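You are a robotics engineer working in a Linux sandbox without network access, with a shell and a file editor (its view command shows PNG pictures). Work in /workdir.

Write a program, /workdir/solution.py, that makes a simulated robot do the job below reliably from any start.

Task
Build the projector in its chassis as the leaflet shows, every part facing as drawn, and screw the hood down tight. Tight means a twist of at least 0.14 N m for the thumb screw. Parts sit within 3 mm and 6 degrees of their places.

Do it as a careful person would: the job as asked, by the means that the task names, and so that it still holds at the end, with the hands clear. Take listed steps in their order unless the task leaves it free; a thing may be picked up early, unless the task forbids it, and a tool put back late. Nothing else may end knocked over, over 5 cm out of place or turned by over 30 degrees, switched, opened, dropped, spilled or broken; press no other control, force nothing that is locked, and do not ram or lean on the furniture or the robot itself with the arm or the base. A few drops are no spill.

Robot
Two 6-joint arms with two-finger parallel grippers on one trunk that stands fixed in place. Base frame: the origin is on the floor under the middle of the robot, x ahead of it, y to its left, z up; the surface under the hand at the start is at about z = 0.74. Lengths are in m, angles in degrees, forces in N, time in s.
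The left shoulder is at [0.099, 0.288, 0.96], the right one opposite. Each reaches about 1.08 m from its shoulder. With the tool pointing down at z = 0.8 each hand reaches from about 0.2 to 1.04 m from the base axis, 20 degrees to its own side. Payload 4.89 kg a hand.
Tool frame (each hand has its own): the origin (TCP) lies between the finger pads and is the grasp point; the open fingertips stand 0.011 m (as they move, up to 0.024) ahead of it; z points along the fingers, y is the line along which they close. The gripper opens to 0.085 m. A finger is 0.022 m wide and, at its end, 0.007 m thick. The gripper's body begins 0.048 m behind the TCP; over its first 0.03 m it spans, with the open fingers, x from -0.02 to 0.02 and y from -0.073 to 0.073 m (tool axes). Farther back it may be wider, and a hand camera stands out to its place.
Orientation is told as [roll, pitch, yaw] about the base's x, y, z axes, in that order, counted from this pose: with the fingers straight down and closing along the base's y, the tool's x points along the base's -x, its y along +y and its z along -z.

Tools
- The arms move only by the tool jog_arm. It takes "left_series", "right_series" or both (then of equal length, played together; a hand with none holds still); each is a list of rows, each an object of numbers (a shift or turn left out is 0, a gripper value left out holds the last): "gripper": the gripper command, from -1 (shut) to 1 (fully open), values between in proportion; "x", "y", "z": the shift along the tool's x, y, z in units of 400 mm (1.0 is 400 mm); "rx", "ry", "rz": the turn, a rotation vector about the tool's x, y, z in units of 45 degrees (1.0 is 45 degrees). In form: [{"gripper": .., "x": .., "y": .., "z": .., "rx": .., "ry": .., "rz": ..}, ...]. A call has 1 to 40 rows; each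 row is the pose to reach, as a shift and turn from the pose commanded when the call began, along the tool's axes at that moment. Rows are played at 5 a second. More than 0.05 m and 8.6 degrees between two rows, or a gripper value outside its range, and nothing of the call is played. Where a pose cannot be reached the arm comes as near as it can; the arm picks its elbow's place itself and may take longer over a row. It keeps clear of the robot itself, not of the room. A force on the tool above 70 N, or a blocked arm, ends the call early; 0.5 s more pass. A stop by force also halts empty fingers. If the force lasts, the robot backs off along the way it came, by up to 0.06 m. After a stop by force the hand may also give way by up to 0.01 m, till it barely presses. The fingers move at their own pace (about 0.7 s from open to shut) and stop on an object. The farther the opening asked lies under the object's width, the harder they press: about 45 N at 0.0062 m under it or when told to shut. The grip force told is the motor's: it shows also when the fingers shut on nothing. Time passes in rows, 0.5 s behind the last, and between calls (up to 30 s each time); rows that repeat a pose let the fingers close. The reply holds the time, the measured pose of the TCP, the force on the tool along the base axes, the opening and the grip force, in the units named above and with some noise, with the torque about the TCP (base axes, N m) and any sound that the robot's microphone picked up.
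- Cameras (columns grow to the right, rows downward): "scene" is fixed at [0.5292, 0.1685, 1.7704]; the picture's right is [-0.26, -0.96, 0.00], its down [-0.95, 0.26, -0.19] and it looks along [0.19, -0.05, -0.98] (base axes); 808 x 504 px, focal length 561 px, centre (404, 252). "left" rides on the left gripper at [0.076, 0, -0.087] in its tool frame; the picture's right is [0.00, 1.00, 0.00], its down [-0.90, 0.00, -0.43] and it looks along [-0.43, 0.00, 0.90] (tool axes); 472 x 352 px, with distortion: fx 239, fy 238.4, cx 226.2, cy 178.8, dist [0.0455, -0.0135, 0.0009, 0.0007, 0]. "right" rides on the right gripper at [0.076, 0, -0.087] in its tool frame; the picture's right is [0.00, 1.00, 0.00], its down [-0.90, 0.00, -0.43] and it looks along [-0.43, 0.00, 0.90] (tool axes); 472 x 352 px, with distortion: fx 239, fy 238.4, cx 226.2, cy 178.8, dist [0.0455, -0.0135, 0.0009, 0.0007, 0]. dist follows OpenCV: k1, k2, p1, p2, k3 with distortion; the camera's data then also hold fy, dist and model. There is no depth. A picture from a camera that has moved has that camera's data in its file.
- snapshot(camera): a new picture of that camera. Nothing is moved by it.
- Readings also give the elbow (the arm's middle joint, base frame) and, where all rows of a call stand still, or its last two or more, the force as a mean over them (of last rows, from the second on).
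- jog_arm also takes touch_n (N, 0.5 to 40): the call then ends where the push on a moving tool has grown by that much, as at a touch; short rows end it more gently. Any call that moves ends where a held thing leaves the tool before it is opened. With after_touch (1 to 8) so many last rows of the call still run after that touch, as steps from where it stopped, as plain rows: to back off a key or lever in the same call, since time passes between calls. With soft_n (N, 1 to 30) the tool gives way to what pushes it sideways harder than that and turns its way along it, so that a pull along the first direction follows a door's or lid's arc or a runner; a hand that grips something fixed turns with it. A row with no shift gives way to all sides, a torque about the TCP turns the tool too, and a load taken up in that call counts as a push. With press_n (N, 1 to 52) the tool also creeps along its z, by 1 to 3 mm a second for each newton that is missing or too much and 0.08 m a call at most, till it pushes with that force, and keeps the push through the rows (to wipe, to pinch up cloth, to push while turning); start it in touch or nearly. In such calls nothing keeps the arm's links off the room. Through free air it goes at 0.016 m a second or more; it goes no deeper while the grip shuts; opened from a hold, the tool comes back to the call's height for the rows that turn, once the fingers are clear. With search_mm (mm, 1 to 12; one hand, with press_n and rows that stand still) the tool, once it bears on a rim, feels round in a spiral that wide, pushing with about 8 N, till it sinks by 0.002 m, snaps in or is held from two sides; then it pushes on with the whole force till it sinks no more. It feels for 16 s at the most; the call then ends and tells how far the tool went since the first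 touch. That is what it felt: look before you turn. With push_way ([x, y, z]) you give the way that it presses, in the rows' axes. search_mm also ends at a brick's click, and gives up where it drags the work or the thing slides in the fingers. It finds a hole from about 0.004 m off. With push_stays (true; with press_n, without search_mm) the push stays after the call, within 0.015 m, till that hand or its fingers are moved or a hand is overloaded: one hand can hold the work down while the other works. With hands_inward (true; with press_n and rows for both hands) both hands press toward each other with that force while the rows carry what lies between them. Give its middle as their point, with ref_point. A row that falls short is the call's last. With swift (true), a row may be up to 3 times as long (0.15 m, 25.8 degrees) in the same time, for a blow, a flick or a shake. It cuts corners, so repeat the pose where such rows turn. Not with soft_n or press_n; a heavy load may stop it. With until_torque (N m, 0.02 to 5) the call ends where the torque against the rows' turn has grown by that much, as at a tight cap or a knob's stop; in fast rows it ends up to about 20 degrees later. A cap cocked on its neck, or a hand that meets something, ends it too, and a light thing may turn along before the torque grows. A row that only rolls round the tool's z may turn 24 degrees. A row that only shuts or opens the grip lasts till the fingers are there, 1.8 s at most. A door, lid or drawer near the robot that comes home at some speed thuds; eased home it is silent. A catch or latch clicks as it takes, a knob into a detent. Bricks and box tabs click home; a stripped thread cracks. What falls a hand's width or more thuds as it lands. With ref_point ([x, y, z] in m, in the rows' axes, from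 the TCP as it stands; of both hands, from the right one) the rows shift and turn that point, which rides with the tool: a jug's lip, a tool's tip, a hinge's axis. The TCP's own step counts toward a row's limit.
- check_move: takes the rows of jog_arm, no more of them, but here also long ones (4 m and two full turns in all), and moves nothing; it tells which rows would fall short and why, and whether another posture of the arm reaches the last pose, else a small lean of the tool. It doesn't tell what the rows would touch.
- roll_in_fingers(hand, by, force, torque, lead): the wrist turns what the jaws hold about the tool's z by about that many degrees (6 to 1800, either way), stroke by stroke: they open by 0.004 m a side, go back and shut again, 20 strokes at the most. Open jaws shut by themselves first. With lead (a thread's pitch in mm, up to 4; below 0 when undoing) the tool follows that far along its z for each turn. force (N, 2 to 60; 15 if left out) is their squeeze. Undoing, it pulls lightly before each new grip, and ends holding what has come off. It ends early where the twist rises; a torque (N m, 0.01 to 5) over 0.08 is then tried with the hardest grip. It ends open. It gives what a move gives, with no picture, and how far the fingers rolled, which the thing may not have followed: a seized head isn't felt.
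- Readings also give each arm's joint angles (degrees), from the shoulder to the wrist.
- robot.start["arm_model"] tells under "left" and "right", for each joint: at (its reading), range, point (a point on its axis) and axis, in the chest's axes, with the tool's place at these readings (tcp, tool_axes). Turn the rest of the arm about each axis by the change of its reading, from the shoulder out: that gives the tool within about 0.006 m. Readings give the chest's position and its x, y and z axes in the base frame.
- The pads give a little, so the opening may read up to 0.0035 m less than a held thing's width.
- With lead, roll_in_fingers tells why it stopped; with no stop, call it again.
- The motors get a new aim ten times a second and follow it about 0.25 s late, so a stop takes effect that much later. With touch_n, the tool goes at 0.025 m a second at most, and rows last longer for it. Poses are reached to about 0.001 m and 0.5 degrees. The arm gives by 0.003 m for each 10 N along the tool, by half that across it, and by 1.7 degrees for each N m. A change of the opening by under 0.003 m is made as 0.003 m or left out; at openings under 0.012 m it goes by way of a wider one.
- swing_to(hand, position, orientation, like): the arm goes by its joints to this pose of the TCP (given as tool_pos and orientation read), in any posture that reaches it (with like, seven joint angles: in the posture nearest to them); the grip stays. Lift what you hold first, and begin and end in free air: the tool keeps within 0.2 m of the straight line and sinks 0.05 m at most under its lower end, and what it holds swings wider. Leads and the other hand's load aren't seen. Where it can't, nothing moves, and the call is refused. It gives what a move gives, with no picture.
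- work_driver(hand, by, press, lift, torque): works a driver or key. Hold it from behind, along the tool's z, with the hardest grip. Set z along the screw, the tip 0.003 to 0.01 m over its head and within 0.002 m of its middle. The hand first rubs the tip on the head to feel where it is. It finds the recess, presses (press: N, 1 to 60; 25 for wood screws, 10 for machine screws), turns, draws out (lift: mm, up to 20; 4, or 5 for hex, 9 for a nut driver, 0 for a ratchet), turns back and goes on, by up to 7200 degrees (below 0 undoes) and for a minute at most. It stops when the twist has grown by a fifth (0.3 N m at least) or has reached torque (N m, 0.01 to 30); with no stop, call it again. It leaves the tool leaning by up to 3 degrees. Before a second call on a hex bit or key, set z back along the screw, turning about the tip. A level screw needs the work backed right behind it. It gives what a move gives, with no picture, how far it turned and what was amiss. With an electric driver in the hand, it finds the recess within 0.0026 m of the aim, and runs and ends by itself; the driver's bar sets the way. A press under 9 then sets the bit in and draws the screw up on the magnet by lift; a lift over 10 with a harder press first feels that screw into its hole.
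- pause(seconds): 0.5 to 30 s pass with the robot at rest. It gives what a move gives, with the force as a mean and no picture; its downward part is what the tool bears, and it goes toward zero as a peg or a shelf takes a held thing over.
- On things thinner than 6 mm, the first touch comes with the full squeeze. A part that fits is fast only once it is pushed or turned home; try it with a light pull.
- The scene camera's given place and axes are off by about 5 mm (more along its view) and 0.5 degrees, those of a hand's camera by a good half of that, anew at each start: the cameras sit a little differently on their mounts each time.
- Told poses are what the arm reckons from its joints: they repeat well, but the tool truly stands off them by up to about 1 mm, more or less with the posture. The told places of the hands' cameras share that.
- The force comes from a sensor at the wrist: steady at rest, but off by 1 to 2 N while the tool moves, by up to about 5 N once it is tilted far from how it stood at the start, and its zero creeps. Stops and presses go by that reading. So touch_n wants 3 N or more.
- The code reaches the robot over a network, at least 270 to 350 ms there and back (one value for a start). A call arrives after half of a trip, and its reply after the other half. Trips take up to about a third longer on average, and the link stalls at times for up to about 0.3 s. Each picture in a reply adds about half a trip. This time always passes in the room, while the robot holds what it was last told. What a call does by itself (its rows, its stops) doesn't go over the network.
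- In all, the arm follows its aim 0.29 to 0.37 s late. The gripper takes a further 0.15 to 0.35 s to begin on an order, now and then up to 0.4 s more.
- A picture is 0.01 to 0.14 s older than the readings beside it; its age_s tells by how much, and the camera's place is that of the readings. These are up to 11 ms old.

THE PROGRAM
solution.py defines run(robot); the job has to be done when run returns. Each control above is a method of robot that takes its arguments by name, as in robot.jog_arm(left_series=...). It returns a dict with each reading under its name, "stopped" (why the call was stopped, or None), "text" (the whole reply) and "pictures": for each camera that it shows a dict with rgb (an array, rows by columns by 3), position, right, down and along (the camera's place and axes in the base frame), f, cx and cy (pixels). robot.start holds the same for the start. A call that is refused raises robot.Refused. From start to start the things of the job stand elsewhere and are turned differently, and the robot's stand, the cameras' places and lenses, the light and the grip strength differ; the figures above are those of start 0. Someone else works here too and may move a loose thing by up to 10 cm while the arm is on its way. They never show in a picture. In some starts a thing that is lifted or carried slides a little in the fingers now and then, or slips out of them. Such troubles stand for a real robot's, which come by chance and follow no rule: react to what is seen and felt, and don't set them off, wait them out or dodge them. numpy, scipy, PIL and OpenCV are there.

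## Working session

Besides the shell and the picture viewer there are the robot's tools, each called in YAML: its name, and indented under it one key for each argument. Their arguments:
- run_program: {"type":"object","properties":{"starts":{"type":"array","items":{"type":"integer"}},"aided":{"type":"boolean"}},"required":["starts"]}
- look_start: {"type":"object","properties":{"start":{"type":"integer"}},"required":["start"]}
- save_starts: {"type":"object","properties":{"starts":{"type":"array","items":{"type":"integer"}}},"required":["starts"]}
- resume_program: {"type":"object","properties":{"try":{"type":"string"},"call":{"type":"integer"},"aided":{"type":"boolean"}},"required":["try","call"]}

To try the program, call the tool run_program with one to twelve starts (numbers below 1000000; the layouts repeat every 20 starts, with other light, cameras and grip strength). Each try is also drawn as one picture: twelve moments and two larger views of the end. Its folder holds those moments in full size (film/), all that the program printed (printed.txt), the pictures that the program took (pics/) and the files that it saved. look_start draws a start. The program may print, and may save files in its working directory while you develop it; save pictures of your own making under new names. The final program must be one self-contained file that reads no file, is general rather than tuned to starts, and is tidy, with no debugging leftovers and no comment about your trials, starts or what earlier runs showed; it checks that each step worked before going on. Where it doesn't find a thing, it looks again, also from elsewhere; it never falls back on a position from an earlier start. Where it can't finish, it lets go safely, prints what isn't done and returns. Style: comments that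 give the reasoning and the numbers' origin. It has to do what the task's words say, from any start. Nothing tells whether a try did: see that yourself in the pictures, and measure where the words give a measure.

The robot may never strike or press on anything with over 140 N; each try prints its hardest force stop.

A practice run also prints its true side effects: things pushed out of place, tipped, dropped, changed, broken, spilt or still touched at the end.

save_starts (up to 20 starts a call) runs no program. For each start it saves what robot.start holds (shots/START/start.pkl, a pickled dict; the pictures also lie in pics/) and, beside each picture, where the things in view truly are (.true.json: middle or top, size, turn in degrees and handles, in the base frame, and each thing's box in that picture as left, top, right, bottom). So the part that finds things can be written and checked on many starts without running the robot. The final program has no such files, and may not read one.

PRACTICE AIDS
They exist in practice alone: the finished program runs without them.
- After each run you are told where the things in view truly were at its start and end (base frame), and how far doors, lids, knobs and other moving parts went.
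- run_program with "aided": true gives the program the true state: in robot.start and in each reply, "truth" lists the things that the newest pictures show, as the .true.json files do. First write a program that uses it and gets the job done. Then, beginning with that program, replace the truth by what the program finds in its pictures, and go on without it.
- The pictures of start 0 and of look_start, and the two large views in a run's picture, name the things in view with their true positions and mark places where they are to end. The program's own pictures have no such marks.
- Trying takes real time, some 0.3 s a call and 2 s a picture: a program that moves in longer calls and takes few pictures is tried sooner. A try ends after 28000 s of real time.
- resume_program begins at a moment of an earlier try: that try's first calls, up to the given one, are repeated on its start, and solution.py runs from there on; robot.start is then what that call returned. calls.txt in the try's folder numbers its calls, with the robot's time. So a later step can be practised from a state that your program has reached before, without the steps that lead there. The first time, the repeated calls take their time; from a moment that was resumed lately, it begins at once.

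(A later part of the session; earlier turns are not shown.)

```bash
cd /workdir && cat dev/src/40_space.py dev/src/50_arm.py
```

```text
# ---------------------------------------------------------------------------
# Room to move: ways for the hand, places to look from, and grips
# ---------------------------------------------------------------------------

class Setback(Exception):
    """A step didn't go as planned; it can be tried again after a new look."""


class Mishap(Setback):
    """A setback that may well come again with the same grip."""


# Room kept beside and below the fingers (and their load), and beside and below the rest of the hand.
TIGHT = (2, 0.7), (8, 5)
ROOMY = (4, 3), (12, 10)
# Loose things may have been moved unseen, so a travelling hand reckons with the hood's height everywhere.
TRAVEL = (12, 18, 55), (20, 20, 55)
GAPE = 3    # how far each finger stands off a part, at the least, before and after the grip


class Relief:
    """How high things stand over each square millimetre of the table."""
    CORNER, SIZE = np.array([200, -800]), np.array([1200, 1600])

    def __init__(self, bodies, level, back):
        self.level = level
        self.heights = np.full(self.SIZE, level, 'f4')
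        self.heights[int(back) - self.CORNER[0]:] = 2000
        self.widened = {}
        for shape, frame in bodies:
            for solid in shape.solids:
                self.add(solid, frame)

    def add(self, solid, frame):
        corners = carry(frame, solid.corners)[:, :2] - self.CORNER
        low, high = np.clip([corners.min(axis=0), corners.max(axis=0) + 1], 0, self.SIZE).astype(int)
        x, y = np.ogrid[low[0]:high[0], low[1]:high[1]]
        top, bottom = np.inf, -np.inf
        for a, b, c, d in solid.faces_and_edges[0] @ inverse(frame):
            outside = a * (x + self.CORNER[0] + 0.5) + b * (y + self.CORNER[1] + 0.5) + d
            if c > -1e-4:
                top = np.minimum(top, -outside / max(c, 1e-6))
            else:
                bottom = np.maximum(bottom, -outside / c)
        patch = self.heights[low[0]:high[0], low[1]:high[1]]
        np.maximum(patch, np.where(top >= bottom, top, 0), out=patch, casting='unsafe')

    def around(self, points, margin):
        """The greatest height within that margin of each point; wide margins use coarser cells."""
        cell = 1 if margin < 8 else 4
        if margin not in self.widened:
            coarse = cv2.dilate(self.heights, np.ones((cell, cell)), anchor=(0, 0))[::cell, ::cell]
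            disc = cv2.getStructuringElement(cv2.MORPH_ELLIPSE, (2 * (margin // cell) + 1,) * 2)
            self.widened[margin] = cv2.dilate(coarse, disc)
        x, y = (np.clip(points[..., i] - self.CORNER[i], 0, self.SIZE[i] - 1).astype(int) // cell for i in (0, 1))
        return self.widened[margin][x, y]

    def lack(self, points, beside, below, least=0):
        """By how much each row of points has to rise to have that room over things at least so high."""
        return np.max(np.maximum(self.around(points, beside), self.level + least) + below - points[..., 2], axis=-1)

    def hand_lack(self, tools, hand, room):
        return np.maximum(*(self.lack(carry_each(tools, shape.skin), *margins)
                            for shape, margins in zip((hand.fingers, hand.body), room)))

    def arm_lack(self, side, tools):
        return self.lack(posture(side, tools).links, LINK_RADIUS + 10, LINK_RADIUS + 10)

    def travel_lack(self, arm, tools):
        """By how much each tool pose has to rise for that arm to pass there as it is now."""
        lack = np.maximum(self.hand_lack(tools, gripper(round(arm.gap)), TRAVEL), self.arm_lack(arm.side, tools))
        if arm.load:
            lack = np.maximum(lack, self.lack(carry_each(tools @ arm.hold, arm.load.shape.skin), *TRAVEL[0]))
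        return lack


DOWN = pose(turn=180 * Y)   # the tool with roll, pitch and yaw at zero


def aimed(at, along, spin):
    """The tool spun about the vertical and then leant so that it points along a direction."""
    return pose(at, turn_onto(-Z, along)) @ pose(turn=spin * Z) @ DOWN


def spin_of(tool):
    upright = pose(turn=turn_onto(tool[:3, 2], -Z)) @ tool
    return np.degrees(np.arctan2(-upright[0, 1], upright[1, 1]))


def route(relief, arm, goal):
    """The lowest way to a goal, straight or bowed toward the robot, that stays over everything."""
    start = arm.pose
    distance = np.linalg.norm(goal[:3, 3] - start[:3, 3])
    short = (spin_of(goal) - spin_of(start) + 180) % 360 - 180
    ways = []
    # The last joint can't pass its stop, so the hand may have to spin the long way round.
    for bow, spin in itertools.product((0, 60, 130, 220), (short, short - np.copysign(360, short))):
        count = int(max((distance + 2 * bow) / 10, (abs(spin) + angle(start[:3, 2], goal[:3, 2])) / 4)) + 2
        blends = [(t, (1 - t) * start + t * goal) for t in np.linspace(0, 1, count)]
        tools = np.array([aimed(blend[:3, 3] - bow * np.sin(np.pi * t) * X, blend[:3, 2], spin_of(start) + t * spin)
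                          for t, blend in blends])
        if np.abs(np.diff(posture(arm.side, tools).roll)).max() > 90:
            continue
        lack = np.maximum(relief.travel_lack(arm, tools), 0)
        # Rise once and sink once, and a pose early and late, as the arm cuts corners.
        z = np.pad(tools[:, 2, 3] + lack, 1, mode='edge')
        tools[:, 2, 3] = np.minimum(np.maximum.accumulate(z)[2:], np.maximum.accumulate(z[::-1])[:1:-1])
        if posture(arm.side, tools).possible[3:].all():
            ways.append((0.3 * bow + lack.max(), tools))
            if lack.max() < 20:
                break
    if not ways:
        raise Setback(f'the {arm.name} hand finds no way to its goal')
    return [*min(ways, key=lambda way: way[0])[1], goal]


def viewpoint(world, arm, thing, frame, earlier, distance):
    """The tool pose from which a thing shows best and most unlike in the earlier views, or None."""
    # The thing should show in the picture's upper middle, which the fingers leave free.
    sight = np.array([-np.sin(np.radians(17)), 0, np.cos(np.radians(17))])
    target = frame[:3, 3]
    choices = np.array(list(itertools.product(range(0, 360, 15), (15, -5, -22), (1, 1.3))))
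    tools = (pose(target, np.outer(choices[:, 0], Z)) @ pose(turn=np.outer(choices[:, 1], Y)) @ DOWN
             @ pose(-CAMERA_AT - distance * np.outer(choices[:, 2], sight)))
    relief, stance = world.relief(), posture(arm.side, tools)
    usable = stance.possible & (stance.stretch < FULL_STRETCH - 15) & (relief.travel_lack(arm, tools) <= 0)
    eyes = carry_each(tools, CAMERA_AT[None])[:, 0]
    novelty = np.min([np.full(len(tools), 60)] + [angle(eyes - target, view.eye - target) for view in earlier], axis=0)
    effort = np.abs(stance.roll - posture(arm.side, arm.pose[None]).roll) / 10
    merit = np.where(usable, novelty - effort - 40 * choices[:, 2] - 0.3 * choices[:, 1], -np.inf)
    shortlist = [i for i in np.argsort(-merit)[:30] if usable[i]]

    def shown(eye):
        aspect = SIGHT_LINES.query(unit(eye - target) @ frame[:3, :3])[1]
        lines = carry(frame, thing.shape.aspects.points[aspect, :32]) - eye
        return np.mean(cast(eye, unit(lines), world.bodies(thing)).distance > np.linalg.norm(lines, axis=1) - 3)

    return tools[max(shortlist, key=lambda i: merit[i] + 60 * shown(eyes[i]))] if shortlist else None


Grips = namedtuple('Grips', 'poses widths costs')


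def pad_places(kind, half, along):
    """Where to try the middle of the pad's end on a face: so far aside of its centre, and so far past it."""
    if kind is SCREW:
        return [(0, depth) for depth in (1, 3, 5)]
    depths = list(range(-16, 13, 4))
    # A flat part needs the pad's leading corner to come within a millimetre of the table.
    return [(aside, depth) for aside in (-8, -4, 0, 4, 8) for depth in depths + [
        (half[i] - 1 - PAD_WIDTH / 2 * abs(along[1 - i]) - aside * np.sign(along[i]) * (-along[1], along[0])[i])
        / abs(along[i]) for i in (0, 1) if abs(along[i]) > 0.4 and half[i] < 7]]


@lru_cache(None)
def grips(kind):
    """The ways to hold a thing: tool poses in its frame, each with its width and with a cost for its flaws."""
    found = []
    for clamp, heading in itertools.product(kind.clamps, np.radians(np.arange(0, 360, 15))):
        normal, *face = np.roll(np.eye(3), -clamp.axis, axis=0)
        width, half = clamp.size[clamp.axis], np.array(face) @ clamp.size / 2
        cells = np.stack(np.meshgrid(*(np.arange(0.5 - h, h) for h in half)), axis=-1).reshape(-1, 2)
        along = np.array([np.cos(heading), np.sin(heading)])
        across = np.array([-along[1], along[0]])
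        for aside, depth in pad_places(kind, half, along):
            behind = depth - cells @ along
            patch = cells[(behind > 0) & (behind < PAD_LENGTH) & (np.abs(cells @ across - aside) < PAD_WIDTH / 2)]
            if len(patch) < 8 or behind.max() > 48:
                continue
            # The pads resist a twist by the spread of their patch; the weight pulls at its distance.
            middle = patch.mean(axis=0)
            cost = (clamp.cost + 1.5 / min(np.linalg.norm(patch - middle, axis=1).mean(), 6)
                    + 0.02 * np.linalg.norm(middle) + 0.03 * abs(aside))
            z = along @ face
            for y in (normal, -normal):
                tool = pose(clamp.centre + (aside * across + (depth - fingertip(width)) * along) @ face)
                tool[:3, :3] = np.c_[np.cross(y, z), y, z]
                found.append((tool, width, cost))
    if kind is HOOD:
        # The hood itself is in the way of all but steep grips that end above the foot of its handle.
        found = [grip for grip in found if grip[0][2, 2] < -0.8
                 and carry(grip[0], gripper(grip[1]).fingers.corners)[:, 2].min() > 28]
    return Grips(*map(np.array, zip(*found)))


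def way_out(tools):
    """The steepest direction in which open fingers come off what is between them."""
    closing = tools[..., :3, 1]
    return unit(Z - closing[..., 2:] * closing)


def grip_costs(relief, kind, frame, wanted):
    """For the left and the right arm, the cost of each wanted grip on a thing at that pose; else infinity."""
    choice = grips(kind)
    tools = frame @ choice.poses
    lean, slant = angle(tools[:, :3, 2], -Z), angle(way_out(tools), Z)
    costs = np.full((2, len(tools)), np.inf)
    index = np.flatnonzero(wanted & (lean < 62) & (slant < 40))
    rise = max(40, relief.lack(carry(frame, kind.shape.skin), *TRAVEL[0]))
    for row, side in zip(costs, (1, -1)):
        low, high = (posture(side, pose(lift * Z) @ tools[index]) for lift in (0, rise))
        stretch = np.maximum(low.stretch, high.stretch)
        fine = (low.possible & (np.abs(low.roll) < 165) & (stretch < FULL_STRETCH - 8)
                & (relief.arm_lack(side, tools[index]) <= 0))
        row[index[fine]] = (0.8 * (lean[index] / 45) ** 2 + (slant[index] / 20) ** 2 + 0.2 * (stretch / 800) ** 4)[fine]
    for width in np.unique(choice.widths):
        index = np.flatnonzero(np.isfinite(costs).any(axis=0) & (choice.widths == width))
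        hand = gripper(width, GAPE)
        costs[:, index[relief.hand_lack(tools[index], hand, TIGHT) > 0]] = np.inf
        index = index[np.isfinite(costs[:, index]).any(axis=0)]
        costs[:, index[relief.hand_lack(tools[index], hand, ROOMY) > 0]] += 0.4
        # Straight up is free wherever the grip is; a slanting way out has to be checked.
        index = index[slant[index] > 3]
        for back in (10, 20, 35):
            backed = moved(tools[index], back * way_out(tools[index])) if len(index) else tools[index]
            costs[:, index[relief.hand_lack(backed, hand, TIGHT) > 0]] = np.inf
    return costs


Leg = namedtuple('Leg', 'arm number grip width goal final')
REGRIP_COST = 2.5


def plan(world, thing, at_work):
    """The next carry toward a thing's seat: straight there, or to a place on the table to take it anew."""
    kind, choice, relief = thing.kind, grips(thing.kind), world.relief(thing)
    own = choice.costs + thing.mishaps
    start = grip_costs(relief, kind, thing.pose, True) + own + [[0.3 * (arm is not at_work)] for arm in world.arms]
    if not np.isfinite(start).any():
        raise Setback(f'no grip reaches the {thing.name}')
    seats = goals = [thing.holder.pose @ thing.seat @ turn for turn in kind.alike if turn[2, 2] > 0.9]
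    ends = np.array([grip_costs(relief, kind, goal, np.isfinite(start).any(axis=0)) for goal in goals])
    if (start + ends).min() > start.min() + REGRIP_COST:
        seated = np.min([grip_costs(relief, kind, goal, True) for goal in goals], axis=0)
        stops = world.resting_places(thing)
        # One stop on the way needs only the grips that work at either end; more stops need them all.
        for wanted in (np.isfinite(np.minimum(start, seated)).any(axis=0), own < 1.5):
            there = np.array([grip_costs(relief, kind, stop, wanted) for stop in stops]).reshape(-1, *start.shape)
            onward = seated
            for _ in range(3):
                remaining = there + REGRIP_COST + (there + own + onward).min(axis=(1, 2), keepdims=True)
                onward = np.minimum(seated, remaining.min(axis=0, initial=np.inf))
            if np.isfinite(start + onward).any():
                break
        goals, ends = goals + stops, np.vstack([ends, remaining])
    if not np.isfinite(start + ends).any():
        raise Setback(f'no grip leads the {thing.name} to its seat')
    goal, arm, number = np.unravel_index(np.argmin(start + ends), ends.shape)
    return Leg(world.arms[arm], number, choice.poses[number], choice.widths[number], goals[goal], goal < len(seats))
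# ---------------------------------------------------------------------------
# One arm, and what is known of the table
# ---------------------------------------------------------------------------

SQUEEZE = 7     # an opening this far under a part's width gives the full grip


class Arm:
    def __init__(self, robot, readings, name, side):
        self.robot, self.readings, self.name, self.side = robot, readings, name, side
        self.mount = pose()     # how the camera sits off its told pose
        self.gain = np.ones(3)  # what undoes the camera's colour cast and exposure
        self.load = None        # the thing in the fingers,
        self.hold = None        # its pose in the tool frame,
        self.width = None       # and the opening with which it was gripped

    def reading(self, name):
        return np.array(self.readings[f'{self.name}_{name}'], float)

    @property
    def pose(self):
        turn = Rotation.from_euler('xyz', self.reading('orientation'), degrees=True)
        return pose(1000 * self.reading('tool_pos'), turn.as_rotvec(degrees=True)) @ DOWN

    @property
    def gap(self):
        return 1000 * float(self.reading('finger_gap'))

    def call(self, control, **arguments):
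        """Works a control, keeps the readings, and notices if the load is gone."""
        before = self.pose
        try:
            reply = control(**arguments)
        except self.robot.Refused as refusal:
            raise Setback(f'the {self.name} arm refuses: {refusal}') from refusal
        self.readings.update(reply)
        if self.load:
            self.load.pose = self.pose @ self.hold
            if 'left the tool' in (reply['stopped'] or '') or self.gap < self.width - 3:
                thing, self.load = self.load, None
                # What falls from a moving hand topples forward, if at all.
                thing.pose = moved(thing.pose, turn=20 * np.cross(Z, unit(self.pose[:3, 3] - before[:3, 3])))
                thing.astray = True
                raise Setback(f'the {thing.name} has slipped out of the fingers')
        return reply

    def jog(self, tools, **options):
        """Plays tool poses as rows; two more at the end let the arm, which lags, come to rest."""
        steps = [np.concatenate(difference(pose(), inverse(self.pose) @ tool)) for tool in tools]
        rows = [dict(zip(('x', 'y', 'z', 'rx', 'ry', 'rz'), (step / np.repeat([400, 45], 3)).tolist()))
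                for step in steps]
        return self.call(self.robot.jog_arm, **{f'{self.name}_series': rows + 2 * rows[-1:]}, **options)

    def paced(self, path, stride):
        """Poses along a path from here, at most a stride and a row's turn apart."""
        path = [self.pose, *path]
        marks = np.cumsum([0] + [max(np.array(apart(*pair)) / (stride, 8)) + 1e-6 for pair in zip(path, path[1:])])
        tools = []
        for place in np.interp(np.linspace(0, marks[-1], int(marks[-1]) + 2)[1:-1], marks, range(len(path))):
            shift, turn = difference(path[int(place)], path[int(place) + 1])
            tools.append(moved(path[int(place)], place % 1 * shift, place % 1 * turn))
        return tools + path[-1:]

    def follow(self, path, stride=None):
        """Moves along a path through free air, more slowly with a load."""
        tools = self.paced(path, stride or (25 if self.load else 42))
        # A call is kept short of the half turn at which a rotation vector flips.
        for first in range(0, len(tools), 20):
            rows = tools[first:first + 20]
            reply = self.jog(rows)
            if max(apart(self.pose, rows[-1])) > 8:
                raise Setback(f'the {self.name} arm is held up: {reply["stopped"] or "out of reach"}')

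    def settle(self, goal):
        """Takes out what a move has left over; under 0.3 mm or degrees the joints' friction wins."""
        for _ in range(2):
            if max(apart(self.pose, goal)) > 0.3:
                self.jog(self.paced([goal], 5))

    def feel(self, goal, stride, force=5):
        """Goes straight toward a goal till it meets that force, and tells how far short it stopped."""
        self.jog(self.paced([goal], max(stride, apart(self.pose, goal)[0] / 36)), touch_n=force)
        return apart(self.pose, goal)[0]

    def wriggle_down(self, force, radius):
        """Presses straight down while feeling round for the way in."""
        self.jog([self.pose] * 3, press_n=force, search_mm=radius, push_way=(-self.pose[2, :3]).tolist())

    def open_to(self, gap):
        if abs(self.gap - gap) > 1.5:
            command = float(np.clip(2 * gap / WIDE_OPEN - 1, -1, 1))
            self.call(self.robot.jog_arm, **{f'{self.name}_series': [{'gripper': command}]})

    def let_go(self, gape):
        """Opens by so much a side and draws the fingers off."""
        self.load = None
        self.open_to(self.gap + 2 * gape)
        self.follow([moved(self.pose, 35 * way_out(self.pose))], 8)

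    def view(self):
        return View(self.robot.snapshot(camera=self.name)['pictures'][self.name], self)


class World:
    """The things of the job, as far as they have been found."""

    def __init__(self, robot):
        readings = dict(robot.start)
        self.arms = [Arm(robot, readings, 'left', 1), Arm(robot, readings, 'right', -1)]
        self.level = 740    # the table's height as the task gives it, till it has been measured
        self.table = None   # the outline of the table top
        self.jig, self.chassis, self.rack = Thing('jig', JIG), Thing('chassis', CHASSIS), Thing('rack', RACK)
        self.leaflet, self.stand, self.bin = Thing('leaflet', LEAFLET), Thing('stand', STAND), Thing('bin', BIN)
        # The parts stand in the order of the leaflet's steps.
        self.parts = [Thing(name, kind, self.chassis, pose((*place, FLOOR + kind.clamps[0].size[2] / 2), turn * Z))
                      for (name, (place, turn, _, _)), kind
                      in zip(SEATS.items(), (LAMP, FUNNEL, FRESNEL, FRESNEL, PANEL, MIRROR, LENS, BOARD, FAN))]
        self.hood = Thing('hood', HOOD, self.chassis, pose((0, 0, FLOOR + HOOD_HEIGHT / 2)))
        self.screws = [Thing(f'{rank} thumb screw', SCREW, self.hood, pose((*post, SCREW_HOME + THREAD_LENGTH)))
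                       for rank, post in zip(('first', 'second'), POSTS)]
        self.loose = [*self.parts, self.hood, *self.screws]
        self.things = [self.jig, self.chassis, self.rack, self.leaflet, self.stand, self.bin, *self.loose]
        self.last_relief = None, None

    def placed(self, *but):
        return [(thing.shape, thing.pose) for thing in self.things if thing.pose is not None and thing not in but]

    def bodies(self, *but):
        """All that may show in a picture, except these things."""
        return self.placed(*but) + [(self.table, pose(self.level * Z))]

    def relief(self, *but):
        """The heights of all that stands on the table, except these things."""
        bodies = self.placed(*but, *(arm.load for arm in self.arms))
        state = b''.join(frame.tobytes() for _, frame in bodies)
        if state != self.last_relief[0]:
            # The leaflet stands at the back of the table; behind it comes the wall.
            back = 1350 if self.leaflet.pose is None else carry(self.leaflet.pose, LEAFLET.shape.corners)[:, 0].max()
            self.last_relief = state, Relief(bodies, self.level, back)
        return self.last_relief[1]

    def inland(self, points):
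        """How far points lie inside the table's edge."""
        planes = self.table.solids[0].faces_and_edges[0]
        planes = planes[np.abs(planes[:, 2]) < 0.5]
        return -(points @ planes[:, :3].T + planes[:, 3]).max(axis=-1)

    def free_spots(self, thing):
        """Bare places with room for a thing and a hand, those best in reach of both arms first."""
        spots = np.stack(np.meshgrid(range(440, 900, 15), range(-600, 600, 15), [self.level]), axis=-1).reshape(-1, 3)
        relief, radius = self.relief(thing), int(thing.shape.radius)
        room = sum((relief.around(spots, radius + spare) < self.level + 1) * (self.inland(spots) > radius + 15)
                   for spare in (4, 15, 30, 50)).astype(float)
        cost = np.linalg.norm((spots - (560, 0, self.level)) / (150, 100, 1), axis=1) - 1.2 * room
        return [frame[:3, 3] for frame in unlike(thing.kind, pose(spots[room > 0][np.argsort(cost[room > 0])][:400]),
                                                 2, 120, 180)]

    def resting_places(self, thing):
        """Poses in which a thing could be put down on the table."""
        turned = [spin @ thing.kind.resting(side) for side in thing.kind.sides[:thing.kind.steady]
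                  for spin in turns_about(Z, 8)]
        return [pose(spot) @ frame for spot in self.free_spots(thing) for frame in unlike(thing.kind, turned, 48, 99, 20)]
```

```bash
cd /workdir && cat dev/src/60_job.py; cat dev/harness.py
```

```text
# ---------------------------------------------------------------------------
# Looking
# ---------------------------------------------------------------------------

HIGH = 1080     # a hand at this height clears the leaflet, the tallest thing on the table
# Places (x, y, pitch) from which the left hand sees its half of the table; the right one mirrors them.
LOOKOUTS = ((540, 400, 0), (770, 400, 0), (860, 330, -20), (730, 100, -10), (540, 120, 0))

# How far a guessed pose may be off: x, y, z and the turns about them.
ANYHOW = (10, 10, 10, 10, 10, 10)
UPRIGHT = (10, 10, 2, 0.1, 0.1, 10)


class Scout:
    """Moves the hands about and keeps the world up to date with their cameras."""

    def __init__(self, world):
        self.world = world
        self.arm = world.arms[0]    # the arm at work; the other one waits at its side

    def raised(self, arm, tool):
        """The tool pose, lifted to where the hand can come and go."""
        return moved(tool, max(0, self.world.relief().travel_lack(arm, tool[None])[0] + 0.5) * Z)

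    def park(self, arm):
        home = aimed((450, 620 * arm.side, HIGH), -Z, 0)
        if apart(arm.pose, home)[0] > 20:
            arm.follow(route(self.world.relief(), arm, home))

    def travel(self, arm, goal):
        for other in self.world.arms:
            if other is not arm:
                self.park(other)
        self.arm = arm
        arm.follow(route(self.world.relief(), arm, goal))

    def view(self):
        """A picture from where the hand is. Things that it misses in their places are marked as astray."""
        view = self.arm.view()
        for thing in self.world.loose:
            if thing.pose is not None and thing is not self.arm.load:
                area, votes = colour_support(view, thing.shape, thing.pose, self.world.bodies(thing))
                thing.astray |= bool(area > 0.25 * thing.shape.aspects.area.mean() and votes < -0.1)
        return view

    def look_at(self, thing, frame, earlier=(), distance=None):
        """One more view of a thing at that pose, by the arm at work if it gets there."""
        for arm in sorted(self.world.arms, key=lambda arm: arm is not self.arm):
            arm.open_to(WIDE_OPEN)
            tool = viewpoint(self.world, arm, thing, frame, earlier, distance or 150 + 0.7 * thing.shape.radius)
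            if tool is not None:
                self.travel(arm, tool)
                return self.view()
        raise Setback(f'no camera gets near the {thing.name}')

    def survey(self, scatter=0):
        """Views of the whole table; with scatter, from other places than before."""
        views = []
        for arm, (x, y, pitch) in itertools.product(self.world.arms, LOOKOUTS):
            back, aside, spin = LOT.uniform((0, -scatter, -scatter), scatter)
            arm.open_to(WIDE_OPEN)
            self.travel(arm, aimed((x - back, y * arm.side + aside, HIGH), -pose(turn=pitch * Y)[:3, 2], spin))
            views.append(self.view())
        return views

    def sighting(self, thing, guess, views, doubt=ANYHOW):
        """The thing fitted to the views near a guess."""
        kind, others = thing.kind, self.world.bodies(thing)
        frame = fit(kind.shape, guess, views, others, doubt, FROM_AFAR)
        if kind is SCREW:
            # Its turn about its own axis doesn't show; the grips want its y level.
            frame = frame @ pose(turn=np.degrees(np.arctan2(frame[2, 1], frame[2, 0])) * Z)
        side = frame[:3, :3] @ kind.sides[np.argmax(kind.sides @ frame[2, :3])]
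        # What is level as nearly as the pictures can tell, half a millimetre at its rim, is taken to be so.
        if angle(side, Z) < np.degrees(0.9 / kind.shape.radius):
            frame, doubt = moved(frame, turn=turn_onto(side, Z)), UPRIGHT
        return Sighting(kind.shape, fit(kind.shape, frame, views, others, doubt, FROM_NEAR[1:]), views, others)

    def contest(self, thing, best, views, doubt=ANYHOW):
        """The best of a sighting and its likeliest flips, and by how much it leads the next."""
        kind, others = thing.kind, self.world.bodies(thing)
        size = np.ptp(kind.shape.corners, axis=0)
        flips = [best.pose @ turn for turn in QUARTER_TURNS if np.abs(np.abs(turn[:3, :3]) @ size - size).max() < 10
                 and (doubt is ANYHOW or turn[2, 2] > 0.9)]
        field = [best] + [Sighting(kind.shape, fit(kind.shape, flip, views, others, doubt), views, others)
                          for flip in unlike(kind, [best.pose] + flips, 24, 1, 30)[1:]]
        field.sort(key=lambda sighting: -sighting.score)
        lead = field[0].score - field[1].score if len(field) > 1 else np.inf
        return best if field[0] is best else self.sighting(thing, field[0].pose, views, doubt), lead

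    def spot(self, thing, views):
        """Finds a thing that stands somewhere on the table in the views of a survey."""
        corners = self.world.table.corners[:, :2]
        search = Search(thing.kind, views, self.world.bodies(thing), self.world.level)
        found = [self.sighting(thing, guess, views, UPRIGHT)
                 for guess in search.best(corners.min(axis=0), corners.max(axis=0), True, 3, thing.shape.radius)]
        if found:
            best, _ = self.contest(thing, max(found, key=lambda sighting: sighting.score), views, UPRIGHT)
            if best.likely:
                thing.pose = best.pose

    def study(self, thing, guess):
        """Looks at a guess from several sides till the thing's pose is certain; returns the views, or None."""
        views, best = [self.look_at(thing, guess)], None
        while len(views) < 5:
            views.append(self.look_at(thing, guess, views))
            best = self.sighting(thing, guess, views)
            if not best.sure:
                search = Search(thing.kind, views, self.world.bodies(thing), self.world.level)
                near = search.best(guess[:2, 3] - 40, guess[:2, 3] + 40, False, 5)
                best = max([best] + [self.sighting(thing, frame, views) for frame in near], key=lambda s: s.score)
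            if best.score < 0:
                return None
            best, lead = self.contest(thing, best, views)
            guess = best.pose
            if best.sure and lead > CLEAR_LEAD:
                break
        if not best.sure:
            return None
        # Of poses that look alike, the one turned least from the last known is the likeliest.
        known = guess if thing.pose is None or thing.kind is SCREW else thing.pose
        thing.pose, thing.astray = min(guess @ thing.kind.alike, key=lambda frame: apart(frame, known)[1]), False
        return views

    def guesses(self, thing):
        """Where a thing may be: where it was, near there, or anywhere on the table."""
        world = self.world
        if thing.pose is not None:
            if not thing.astray:
                yield thing.pose
            below = moved(thing.pose, (world.level + 20 - thing.pose[2, 3]) * Z)
            views = []
            for _ in range(3):
                views.append(self.look_at(thing, below, views, 280))
            yield from Search(thing.kind, views, world.bodies(thing), world.level).best(
                below[:2, 3] - 160, below[:2, 3] + 160, False, 3, thing.shape.radius)
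        corners = world.table.corners[:, :2]
        yield from Search(thing.kind, self.survey(40), world.bodies(thing), world.level).best(
            corners.min(axis=0), corners.max(axis=0), False, 4, thing.shape.radius)

    def locate(self, thing):
        """Finds a thing exactly, wherever it is now, and returns the close views of it."""
        for guess in self.guesses(thing):
            views = self.study(thing, guess)
            if views:
                return views
        raise Setback(f'the {thing.name} is nowhere to be seen')

    def refit(self, thing, views):
        """Corrects the pose of the chassis or hood, which have a little play, as the arm at work sees it."""
        others = self.world.bodies(thing)
        frame = fit(thing.shape, thing.pose, views, others, (2, 2, 0.7, 0.1, 0.1, 1), (5, 2.5, 1.5))
        if Sighting(thing.shape, frame, views, others).likely:
            thing.pose = frame

    def calibrate(self, arm):
        """Learns how an arm's camera sits: only then do views of the jig from all sides agree."""
        jig, views = self.world.jig, []
        self.arm = arm
        for _ in range(6):
            views.append(self.look_at(jig, jig.pose, views))
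        views = [view for view in views if view.arm is arm]
        for reaches in ((12, 8, 5, 3), (2, 1.5)):
            jig.pose = fit(JIG.shape, jig.pose, views, self.world.bodies(jig), (10, 10, 10, 0.2, 0.2, 5), reaches, arm)
            self.world.level = jig.pose[2, 3]
            self.world.chassis.pose = max((self.sighting(self.world.chassis, guess, views, UPRIGHT)
                                           for guess in jig.pose @ JIG.alike), key=lambda s: s.score).pose

    def sort_plates(self, plates):
        """Tells by their colours which plate stands in which slot of the rack, and which way round."""
        world, views = self.world, []
        self.arm = world.arms[0 if world.rack.pose[1, 3] > 0 else 1]
        for _ in range(3):
            views.append(self.look_at(world.rack, world.rack.pose, views))
        slots = [world.rack.pose @ pose((x, 0, RACK_FLOOR)) for x in RACK_SLOTS]
        choices = np.array([[slot @ plate.kind.resting(Z) @ HALF_TURNS[:2] for slot in slots] for plate in plates])
        scores = np.array([[[sum(np.prod(colour_support(view, plate.shape, frame, world.bodies())) for view in views)
                             for frame in facings] for facings in row] for plate, row in zip(plates, choices)])
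        for i, slot in zip(*linear_sum_assignment(-scores.max(axis=2))):
            plates[i].pose = choices[i, slot, scores[i, slot].argmax()]
        world.rack.pose = self.sighting(world.rack, world.rack.pose, views, UPRIGHT).pose

    def take_stock(self):
        """Finds the table and everything on it."""
        world = self.world
        for arm in world.arms:
            arm.follow([moved(arm.pose, (HIGH - arm.pose[2, 3]) * Z)])
        views = []
        # The hands go lower only when the tall things are known.
        for scatter in (0, 40, 40):
            views += self.survey(scatter)
            points = np.vstack([view.table_points(world.level) for view in views])[:, :2].astype('f4')
            world.table = Shape([prism(cv2.boxPoints(cv2.minAreaRect(points)), (-30, 0), 'table')])
            # Of two things in one colour the larger comes first, lest the smaller be seen in it.
            for thing in (world.leaflet, world.hood, world.jig, world.bin, world.rack):
                if thing.pose is None:
                    self.spot(thing, views)
            if all(thing.pose is not None for thing in (world.leaflet, world.hood, world.jig, world.rack)):
                break
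        else:
            raise Setback('the leaflet, hood, jig or rack is nowhere to be seen')
        world.chassis.pose = world.jig.pose
        for arm in reversed(world.arms):
            self.calibrate(arm)
        plates = [part for part in world.parts if part.kind in (FRESNEL, PANEL, MIRROR, BOARD)]
        self.sort_plates(plates)
        for thing in (world.stand, *world.loose):
            if thing.pose is None:
                self.spot(thing, views)
                thing.astray = thing.pose is None


# ---------------------------------------------------------------------------
# Building
# ---------------------------------------------------------------------------

class Builder:
    def __init__(self, robot):
        self.world = World(robot)
        self.scout = Scout(self.world)

    def gape(self, thing, tool, width):
        """How far the fingers can stand off a thing in this place."""
        relief = self.world.relief(thing)
        return next((gape for gape in (8, 5) if relief.hand_lack(tool[None], gripper(width, gape), TIGHT) <= 0), GAPE)

    def take(self, thing, leg, views):
        """Grips a thing and draws it out of its place."""
        arm, scout = leg.arm, self.scout

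        def approach(back):
            tool = thing.pose @ leg.grip
            return moved(tool, back * way_out(tool))

        gape = self.gape(thing, approach(0), leg.width)
        arm.open_to(leg.width + 2 * gape)
        scout.travel(arm, scout.raised(arm, approach(35)))
        # A last look from straight above shows whether it is still there.
        view = scout.view()
        last = scout.sighting(thing, thing.pose, views + [view])
        if thing.astray or not last.sure or apart(last.pose, thing.pose)[0] > 3:
            raise Setback(f'the {thing.name} has been moved')
        if apart(last.pose, thing.pose)[1] < 5:
            thing.pose = last.pose
        if arm.feel(approach(35), 5) > 4 or arm.feel(approach(0), 4) > 3:
            arm.follow([approach(35)], 8)
            raise Mishap(f'the fingers meet something on their way to the {thing.name}')
        # The pads centre and square the thing; along them it stays as the hand has really come to stand.
        shift, turn = difference(pose(), inverse(arm.pose) @ approach(0))
        arm.open_to(leg.width - SQUEEZE)
        if abs(arm.gap - leg.width) > 2:
            arm.let_go(max(gape + (leg.width - arm.gap) / 2, 2))
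            raise Mishap(f'the fingers have not closed on the {thing.name} as they should')
        arm.load, arm.width = thing, arm.gap
        arm.hold = pose(shift * (1, 0, 1), turn * (0, 1, 0)) @ inverse(leg.grip)
        arm.follow([moved(arm.pose, 35 * way_out(arm.pose))], 8)

    def check_hold(self, arm, view):
        """Corrects the load's pose in the fingers by a picture."""
        thing = arm.load
        others = self.world.bodies(thing)
        # One picture tells little about the distance, so the grip is trusted unless the load has plainly slid.
        kept = Sighting(thing.shape, fit(thing.shape, thing.pose, [view], others, (0.3,) * 6), [view], others)
        slid = max((Sighting(thing.shape, fit(thing.shape, moved(thing.pose, -drop * Z), [view], others,
                                              (1, 1, 4, 3, 3, 3), FROM_AFAR), [view], others)
                    for drop in (0, 5, 10, 15)), key=lambda sighting: sighting.score)
        thing.pose = slid.pose if slid.score > kept.score + 0.1 * abs(slid.score) else kept.pose
        arm.hold = inverse(arm.pose) @ thing.pose

    def put(self, thing, leg):
        """Carries the load to the leg's goal, lowers it till it stands, and lets go."""
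        arm, scout, goal = leg.arm, self.scout, leg.goal
        scout.travel(arm, scout.raised(arm, goal @ inverse(arm.hold)))
        view = scout.view()
        self.check_hold(arm, view)
        if leg.final and thing.kind is not HOOD:
            seat = inverse(thing.holder.pose) @ goal
            scout.refit(thing.holder, [view])
            goal = thing.holder.pose @ seat
        tool = goal @ inverse(arm.hold)
        mouth = self.world.relief().lack(carry(goal, thing.shape.skin), 2, 3)
        if arm.feel(moved(tool, mouth * Z), 5) < 4:
            arm.settle(moved(tool, mouth * Z))
            arm.feel(moved(tool, -3 * Z), 1.5, 6)
        if leg.final and arm.pose[2, 3] > tool[2, 3] + 1.5:
            arm.wriggle_down(8, 3)
        if arm.pose[2, 3] > tool[2, 3] + 2.5:
            raise Mishap(f'the {thing.name} does not go down')
        arm.let_go(self.gape(thing, arm.pose, leg.width))

    def seated(self, thing):
        """Whether a thing is in its seat, within about half of what the task allows."""
        seat = thing.holder.pose @ thing.seat
        return apart(thing.pose, seat)[0] < 1.8 and turn_between(thing.kind, seat, thing.pose) < (9 if thing.kind is SCREW else 3.5)

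    def install(self, thing):
        """Brings a thing to its seat, whatever happens to it on the way."""
        world, scout = self.world, self.scout
        scout.arm = world.arms[0 if thing.pose is None or thing.pose[1, 3] + world.chassis.pose[1, 3] > 0 else 1]
        for _ in range(10):
            leg = None
            try:
                views = scout.locate(thing)
                if apart(thing.pose, thing.holder.pose @ thing.seat)[0] < 10:
                    scout.refit(thing.holder, views)
                    if self.seated(thing):
                        return
                leg = plan(world, thing, scout.arm)
                if leg.arm is not scout.arm:
                    scout.arm = leg.arm
                    views = scout.locate(thing)
                    leg = plan(world, thing, scout.arm)
                self.take(thing, leg, views)
                self.put(thing, leg)
            except Setback as setback:
                print(f'Trying again: {setback}.')
                if leg and leg.arm.load:
                    raise
        raise Setback(f'the {thing.name} does not get to its seat')

    def tighten(self, screw):
        arm, scout = self.scout.arm, self.scout
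        head = carry(self.world.hood.pose, screw.seat[:3, 3])
        tools = np.array([aimed(head + (fingertip(22) - 4) * Z, -Z, spin) for spin in range(0, 360, 15)])
        tool = tools[np.argmin(np.abs(posture(arm.side, tools).roll))]
        arm.open_to(36)
        scout.travel(arm, scout.raised(arm, tool))
        arm.feel(tool, 4)
        arm.settle(tool)
        for _ in range(3):
            reply = arm.call(arm.robot.roll_in_fingers, hand=arm.name, by=1200, lead=PITCH, torque=0.2)
            if reply['stopped']:
                break
        arm.let_go(3)
        scout.locate(screw)

    def build(self):
        self.scout.take_stock()
        for thing in self.world.loose:
            self.install(thing)
            print(f'The {thing.name} is in its seat.')
        for screw in self.world.screws:
            self.tighten(screw)


def run(robot):
    Builder(robot).build()
# ---- practice harness ----
import pickle, sys, time, traceback, functools
_LOG=open(OPT.get('log','log.txt'),'w'); _S=dict(n=0,t=0,truth={},pics=0)
def log(*a): _LOG.write(f"[{_S['n']:3d} {_S['t']:5.0f}s c{time.process_time():4.0f}] "+' '.join(str(x) for x in a)+'\n'); _LOG.flush()
_print=print
def print(*a): log('PRINT',*a)
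def ps(T):
    if T is None: return 'None'
    e=Rotation.from_matrix(T[:3,:3]).as_rotvec(degrees=True); return '(%.1f %.1f %.1f|%.1f %.1f %.1f)'%(*T[:3,3],*e)
NAMES={'lamp':'lamp','funnel':'funnel','fresnel':'fresnel','panel':'panel','mirror':'mirror','unit':'unit','board':'board','fan':'fan','hood':'hood','screw':'screw','chassis':'chassis','leaflet':'leaflet'}
def truth_of(thing,T=None):
    T=thing.pose if T is None else T
    key=[k for k in NAMES if k in thing.name]
    c=[t for n,ts in _S['truth'].items() if key and key[0] in n for t in ts]
    if not c or T is None: return ''
    mid=carry(T,(thing.shape.corners.max(0)+thing.shape.corners.min(0))/2)
    t=min(c,key=lambda t:np.linalg.norm(np.array(t['centre'])*1000-mid))
    d=mid-np.array(t['centre'])*1000; dy=(np.degrees(np.arctan2(T[1,0],T[0,0]))-t['yaw']+180)%360-180
    return 'ERR(%.1f %.1f %.1f yaw %.0f tilt %.0f/%.0f)'%(*d,dy,angle(T[:3,2],Z),t['tilt'])
class Recorder:
    def __init__(s,robot):
        s.r=robot; s.Refused=robot.Refused; s.start=robot.start; s.f=open('rec.pkl','wb') if OPT.get('rec',1) else None; s.keep('start',{},robot.start)
    def keep(s,name,kw,r):
        tr={}
        for t in r.get('truth') or []: tr.setdefault(t['name'],[]).append(t)
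        for n,ts in tr.items():
            old=_S['truth'].get(n,[])
            if len(ts)==1 and ('screw' in n or 'fresnel' in n) and old: ts=ts+[max(old,key=lambda o:np.linalg.norm(np.subtract(o['centre'],ts[0]['centre'])))]
            _S['truth'][n]=ts
        _S['t']=r.get('time',_S['t'])
        if s.f: pickle.dump((name,kw,dict(r)),s.f); s.f.flush()
    def __getattr__(s,name):
        def call(**kw):
            r=getattr(s.r,name)(**kw); _S['n']+=1; _S['pics']+=name=='snapshot'; s.keep(name,kw,r)
            if name!='snapshot':
                ex=[l for l in r['text'].split('\n') if not l.startswith(('left','right','chest','time'))]
                if ex: log('   reply',name,str(ex).replace('; the commanded pose now lies on the row\'s line, as far along as the tool got','').replace('the force on the tool changed by as much as was asked','touch'))
            return r
        return call
def trace(owner,name,fmt):
    f=owner[name] if isinstance(owner,dict) else getattr(owner,name)
    @functools.wraps(f)
    def g(*a,**k):
        pre=fmt(*a,**k); next(pre); r=f(*a,**k)
        try: pre.send(r)
        except StopIteration: pass
        return r
    if isinstance(owner,dict): owner[name]=g
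    else: setattr(owner,name,g)
def sg(s): return 'score %.0f votes %.2f share %.2f worst %.2f'%(s.score,s.votes,s.share,s.worst)
def _contest(self,thing,best,views,doubt=None):
    b,lead=yield; log('  seen',thing.name,len(views),views[-1].arm.name[0],ps(b.pose),sg(b),'lead %.0f'%lead,'FLIP' if b is not best else '','' if b.sure else 'UNSURE',truth_of(thing,b.pose))
trace(Scout,'contest',_contest)
def _study(self,thing,guess):
    r=yield
    if not r: log('  study FAILED',thing.name,ps(guess),truth_of(thing,guess))
trace(Scout,'study',_study)
def _view(self):
    was={t for t in self.world.loose if t.astray}; v=yield; v.n=_S['n']
    for t in self.world.loose:
        if t.astray and t not in was: log('  ASTRAY',t.name,np.round(colour_support(v,t.shape,t.pose,self.world.bodies(t)),2),truth_of(t))
    if OPT.get('rec',1): pickle.dump((_S['n'],v.arm.mount,self.world.level,self.world.table and self.world.table.corners,{t.name:t.pose for t in self.world.things},v.arm.load and v.arm.load.name),open('states.pkl','ab'))
trace(Scout,'view',_view)
def _cal(self,arm):
    yield; log('calibrated',arm.name,'mount',ps(arm.mount),'jig',ps(self.world.jig.pose),'chassis',ps(self.world.chassis.pose),truth_of(self.world.chassis))
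trace(Scout,'calibrate',_cal)
def _refit(self,thing,views):
    T=thing.pose; yield; log('  refit',thing.name,ps(pose(*difference(T,thing.pose))),truth_of(thing))
trace(Scout,'refit',_refit)
def _plan(world,thing,*a):
    l=yield; log(' plan',thing.name,l.arm.name,'width',l.width,'final' if l.final else 'STOP '+ps(l.goal),'lean %.0f->%.0f'%(angle((thing.pose@l.grip)[:3,2],-Z),angle((l.goal@l.grip)[:3,2],-Z)),'tip',carry(l.grip,[0,0,fingertip(l.width)]).round(1))
trace(globals(),'plan',_plan)
def _hold(self,arm,view):
    h=arm.hold; yield; log('  hold',ps(pose(*difference(h,arm.hold))),truth_of(arm.load))
trace(Builder,'check_hold',_hold)
def _let(self,gape):
    t=self.load
    if t: log('  let go',t.name,'in seat',ps(inverse(t.holder.pose@t.seat)@t.pose),'F',self.reading('contact_force'),'gape',gape,truth_of(t))
    yield
trace(Arm,'let_go',_let)
def _seated(self,t):
    r=yield; log('  seated',r,t.name,ps(inverse(t.holder.pose@t.seat)@t.pose))
trace(Builder,'seated',_seated)
class Done(BaseException): pass
def _stock(self):
    yield; log('stock level %.1f'%self.world.level,'table',self.world.table.corners[:4,:2].round().tolist())
    for t in self.world.things: log('   ',t.name,ps(t.pose),truth_of(t))
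    if OPT.get('stock_only'): raise Done
trace(Scout,'take_stock',_stock)
_run=run
def run(robot):
    try: _run(Recorder(robot))
    except Done: pass
    except Exception: log('CRASH',traceback.format_exc()); _print('CRASH',traceback.format_exc()[-300:])
    log('END pics',_S['pics'])
```

```bash
cd /workdir && cat dev/off.py dev/replay.py dev/build.py; ls runs; ls runs/010_start4; cat runs/010_start4/log.txt | cut -c1-200 | head -60
```

```text
"""Offline access to recorded tries."""
import sys,pickle,subprocess,glob
subprocess.run(['python','/workdir/dev/build.py'],capture_output=True)
sys.path.insert(0,'/workdir/dev')
from sol import *
import sol
np.set_printoptions(suppress=True,linewidth=170,precision=2)
def load(path):
    out=[]
    with open(path,'rb') as f:
        while True:
            try: out.append(pickle.load(f))
            except Exception: return out
def ps(T):
    e=Rotation.from_matrix(T[:3,:3]).as_rotvec(degrees=True); return '(%.1f %.1f %.1f|%.1f %.1f %.1f)'%(*T[:3,3],*e)
class Try:
    def __init__(s,d):
        if not d.startswith('/'): d=glob.glob('/workdir/runs/*'+d.replace(':','_start'))[0]
        s.dir=d; s.rec=load(d+'/rec.pkl'); s.states={x[0]:x for x in load(d+'/states.pkl')}; s.start=s.rec[0][2]; s.world=World(s); s.scout=Scout(s.world)
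        s.named={t.name:t for t in s.world.things}
    def thing(s,n): return [t for t in s.world.things if n in t.name][0]
    def arm(s,n): return s.world.arms[s.rec[n][1]['camera']=='right']
    def state(s,n):
        n=min([k for k in s.states if k>=n] or [max(s.states)])
        for k in sorted(s.states):
            if k<=n: s.arm(k).mount=s.states[k][1]
        _,m,level,table,poses,ld=s.states[n]; w=s.world; w.level=level
        if table is not None: w.table=Shape([Solid(table,'table')])
        for t in w.things: t.pose=poses.get(t.name)
        return ld
    def view(s,n):
        k=n
        while s.rec[k][0]=='snapshot': k-=1
        a=s.arm(n); a.readings.update(s.rec[k][2]); v=View(s.rec[n][2]['pictures'][a.name],a); v.n=n; return v
def draw(v,bodies=(),world=None,s=1,crop=None,rot=True):
    x0,y0,x1,y1=crop or (0,0,*v.size)
    im=cv2.resize(v.rgb[y0:y1,x0:x1,::-1].clip(0,255).astype('u1'),None,fx=s,fy=s,interpolation=cv2.INTER_CUBIC); im=(255*(im/255.)**0.8).astype('u1')
    for sh,T in bodies:
        o=Outline(v,sh,T,[b for b in bodies if b[1] is not T or b[0] is not sh]+([(world.table,pose(world.level*Z))] if world and world.table else []))
        if not len(o.index): continue
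        _,px,ac,_=o.drawn(T); off,_=o.find(px,ac,3)
        for p,f in zip(px,off): cv2.circle(im,tuple(np.rint(((p-(x0,y0)+.5)*s-.5)*4).astype(int).tolist()),2,(0,255,0) if abs(f)<1.2 else (0,0,255),-1,cv2.LINE_AA,2)
    if rot: im=im[::-1,::-1].copy()
    cv2.putText(im,str(getattr(v,'n','')),(3,14),0,0.5,(0,255,255),1); return im
def sheet(ims,c=3,out='/workdir/dev/out/m.png'):
    h=max(i.shape[0] for i in ims); w=max(i.shape[1] for i in ims)
    ims=[np.pad(i,((0,h-i.shape[0]),(0,w-i.shape[1]),(0,0))) for i in ims]
    c=min(c,len(ims))
    while len(ims)%c: ims.append(ims[0]*0)
    cv2.imwrite(out,np.vstack([np.hstack(ims[i:i+c]) for i in range(0,len(ims),c)]))
if __name__=='__main__':
    # off.py RUN n1,n2.. [thing to zoom on|-] [state n] [plain]
    t=Try(sys.argv[1]); ims=[]; zoom=sys.argv[3] if len(sys.argv)>3 and sys.argv[3]!='-' else None
    for n in map(int,sys.argv[2].split(',')):
        n=max(k for k in t.states if k<=n)
        t.state(min(k for k in t.states if k>=int(sys.argv[4])) if len(sys.argv)>4 and sys.argv[4]!='-' else n); v=t.view(n); b=[] if 'plain' in sys.argv else t.world.placed()
        if zoom:
            c=np.clip(v.project(t.thing(zoom).pose[:3,3]),80,v.size-80).astype(int); ims.append(draw(v,b,t.world,2.2,(*(c-80),*(c+80))))
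        else: ims.append(draw(v,b,t.world))
    sheet(ims,4 if zoom else 3)
"""replay.py RUNDIR [opts]: runs the current source against a recorded try, as long as the calls are of the same sort."""
import sys,pickle,os,subprocess
subprocess.run(['python','/workdir/dev/build.py'],capture_output=True)
def load(path):
    out=[]
    with open(path,'rb') as f:
        while True:
            try: out.append(pickle.load(f))
            except Exception: return out
G={'__name__':'sol'}
def make(opts): exec(compile(open('/workdir/dev/sol.py').read()+f'\n\nOPT=dict({opts})\n'+open('/workdir/dev/harness.py').read(),'/workdir/dev/sol.py','exec'),G)
class Fake:
    class Refused(Exception): pass
    def __init__(s,rec): s.rec=rec; s.i=0; s.start=rec[0][2]
    def __getattr__(s,name):
        def call(**kw):
            s.i+=1
            if s.i>=len(s.rec) or s.rec[s.i][0]!=name: G['log']('DIVERGED at',s.i,name); raise G['Done']
            return s.rec[s.i][2]
        return call
if __name__=='__main__':
    make(','.join(["rec=0","log='/dev/stdout'"]+sys.argv[2:])); G['run'](Fake(load(sys.argv[1]+'/rec.pkl')))
"""build.py [harness options...]: concatenates src into solution.py; with arguments, appends the practice harness."""
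import sys,glob
src='\n\n'.join(open(f).read().rstrip()+'\n' for f in sorted(glob.glob('/workdir/dev/src/*.py')))
src=src.replace('import Rotation\n\n\nX, Y','import Rotation\n\nX, Y')
open('/workdir/dev/sol.py','w').write(src)
if len(sys.argv)>1 and sys.argv[1]!='final':
    src+='\n\nOPT=dict('+','.join(sys.argv[2:])+')\n'+open('/workdir/dev/harness.py').read()
if len(sys.argv)>1: open('/workdir/solution.py','w').write(src)
compile(src,'s','exec'); print(len(src.splitlines()),'lines')
002_start3
003_start3
004_start19
005_start13
005_start3
005_start4
005_start6
006_start13
006_start15
006_start16
006_start18
006_start3
006_start4
006_start6
006_start9
007_start19
008_start19
009_start0
010_start4
calls.txt
film
film.png
log.txt
pics
printed.txt
rec.pkl
solution.py
states.pkl
[ 24    42s c   2]   seen leaflet 10 r (938.1 -16.9 745.6|-0.2 -0.2 -108.1) score 422569 votes 0.93 share 0.58 worst 0.15 lead 104762  UNSURE ERR(-0.7 0.6 4.6 yaw -0 tilt 0/0)
[ 24    42s c   3]   seen hood 10 r (661.7 -268.2 766.7|0.0 -0.1 -177.3) score 128744 votes 0.97 share 0.75 worst 0.41 lead 2432  UNSURE ERR(-0.3 -0.2 1.6 yaw -0 tilt 0/0)
[ 24    42s c   5]   seen jig 10 r (684.2 70.3 738.4|0.0 -0.0 -90.1) score 149500 votes 0.66 share 0.54 worst 0.45 lead inf  UNSURE 
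[ 24    42s c   6]   seen bin 10 r (1021.1 -367.4 751.9|-0.0 -0.0 1.8) score 42785 votes 0.89 share 0.40 worst 0.30 lead 2385 FLIP UNSURE 
[ 24    42s c   7]   seen rack 10 r (1054.2 -387.2 741.3|0.0 0.0 -1.1) score 1131 votes -0.13 share 0.66 worst 0.53 lead 383 FLIP UNSURE 
[ 46    90s c  10]   seen rack 20 r (1069.8 -380.7 740.7|0.0 0.0 0.4) score 2286 votes 0.09 share 0.88 worst 0.88 lead 758 FLIP UNSURE 
[ 68   133s c  14] CRASH Traceback (most recent call last):
  File "solution.py", line 1679, in run
    try: _run(Recorder(robot))
         ~~~~^^^^^^^^^^^^^^^^^
  File "solution.py", line 1584, in run
    Builder(robot).build()
    ~~~~~~~~~~~~~~~~~~~~^^
  File "solution.py", line 1575, in build
    self.scout.take_stock()
    ~~~~~~~~~~~~~~~~~~~~~^^
  File "solution.py", line 1631, in g
    pre=fmt(*a,**k); next(pre); r=f(*a,**k)
                                  ~^^^^^^^^
  File "solution.py", line 1438, in take_stock
    raise Setback('the leaflet, hood, jig or rack is nowhere to be seen')
<run_path>.Setback: the leaflet, hood, jig or rack is nowhere to be seen

[ 68   133s c  14] END pics 30
```

View /workdir/start0/pics/000_scene.png

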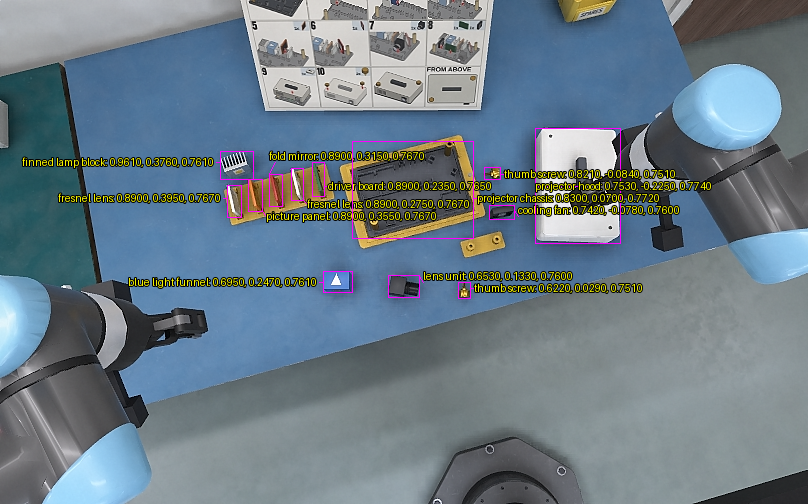

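```bash
cd /workdir && python dev/off.py 010:4 5,8,10,12,14,16,18,20,22,24 - - plain
```

```text
(no output)
```

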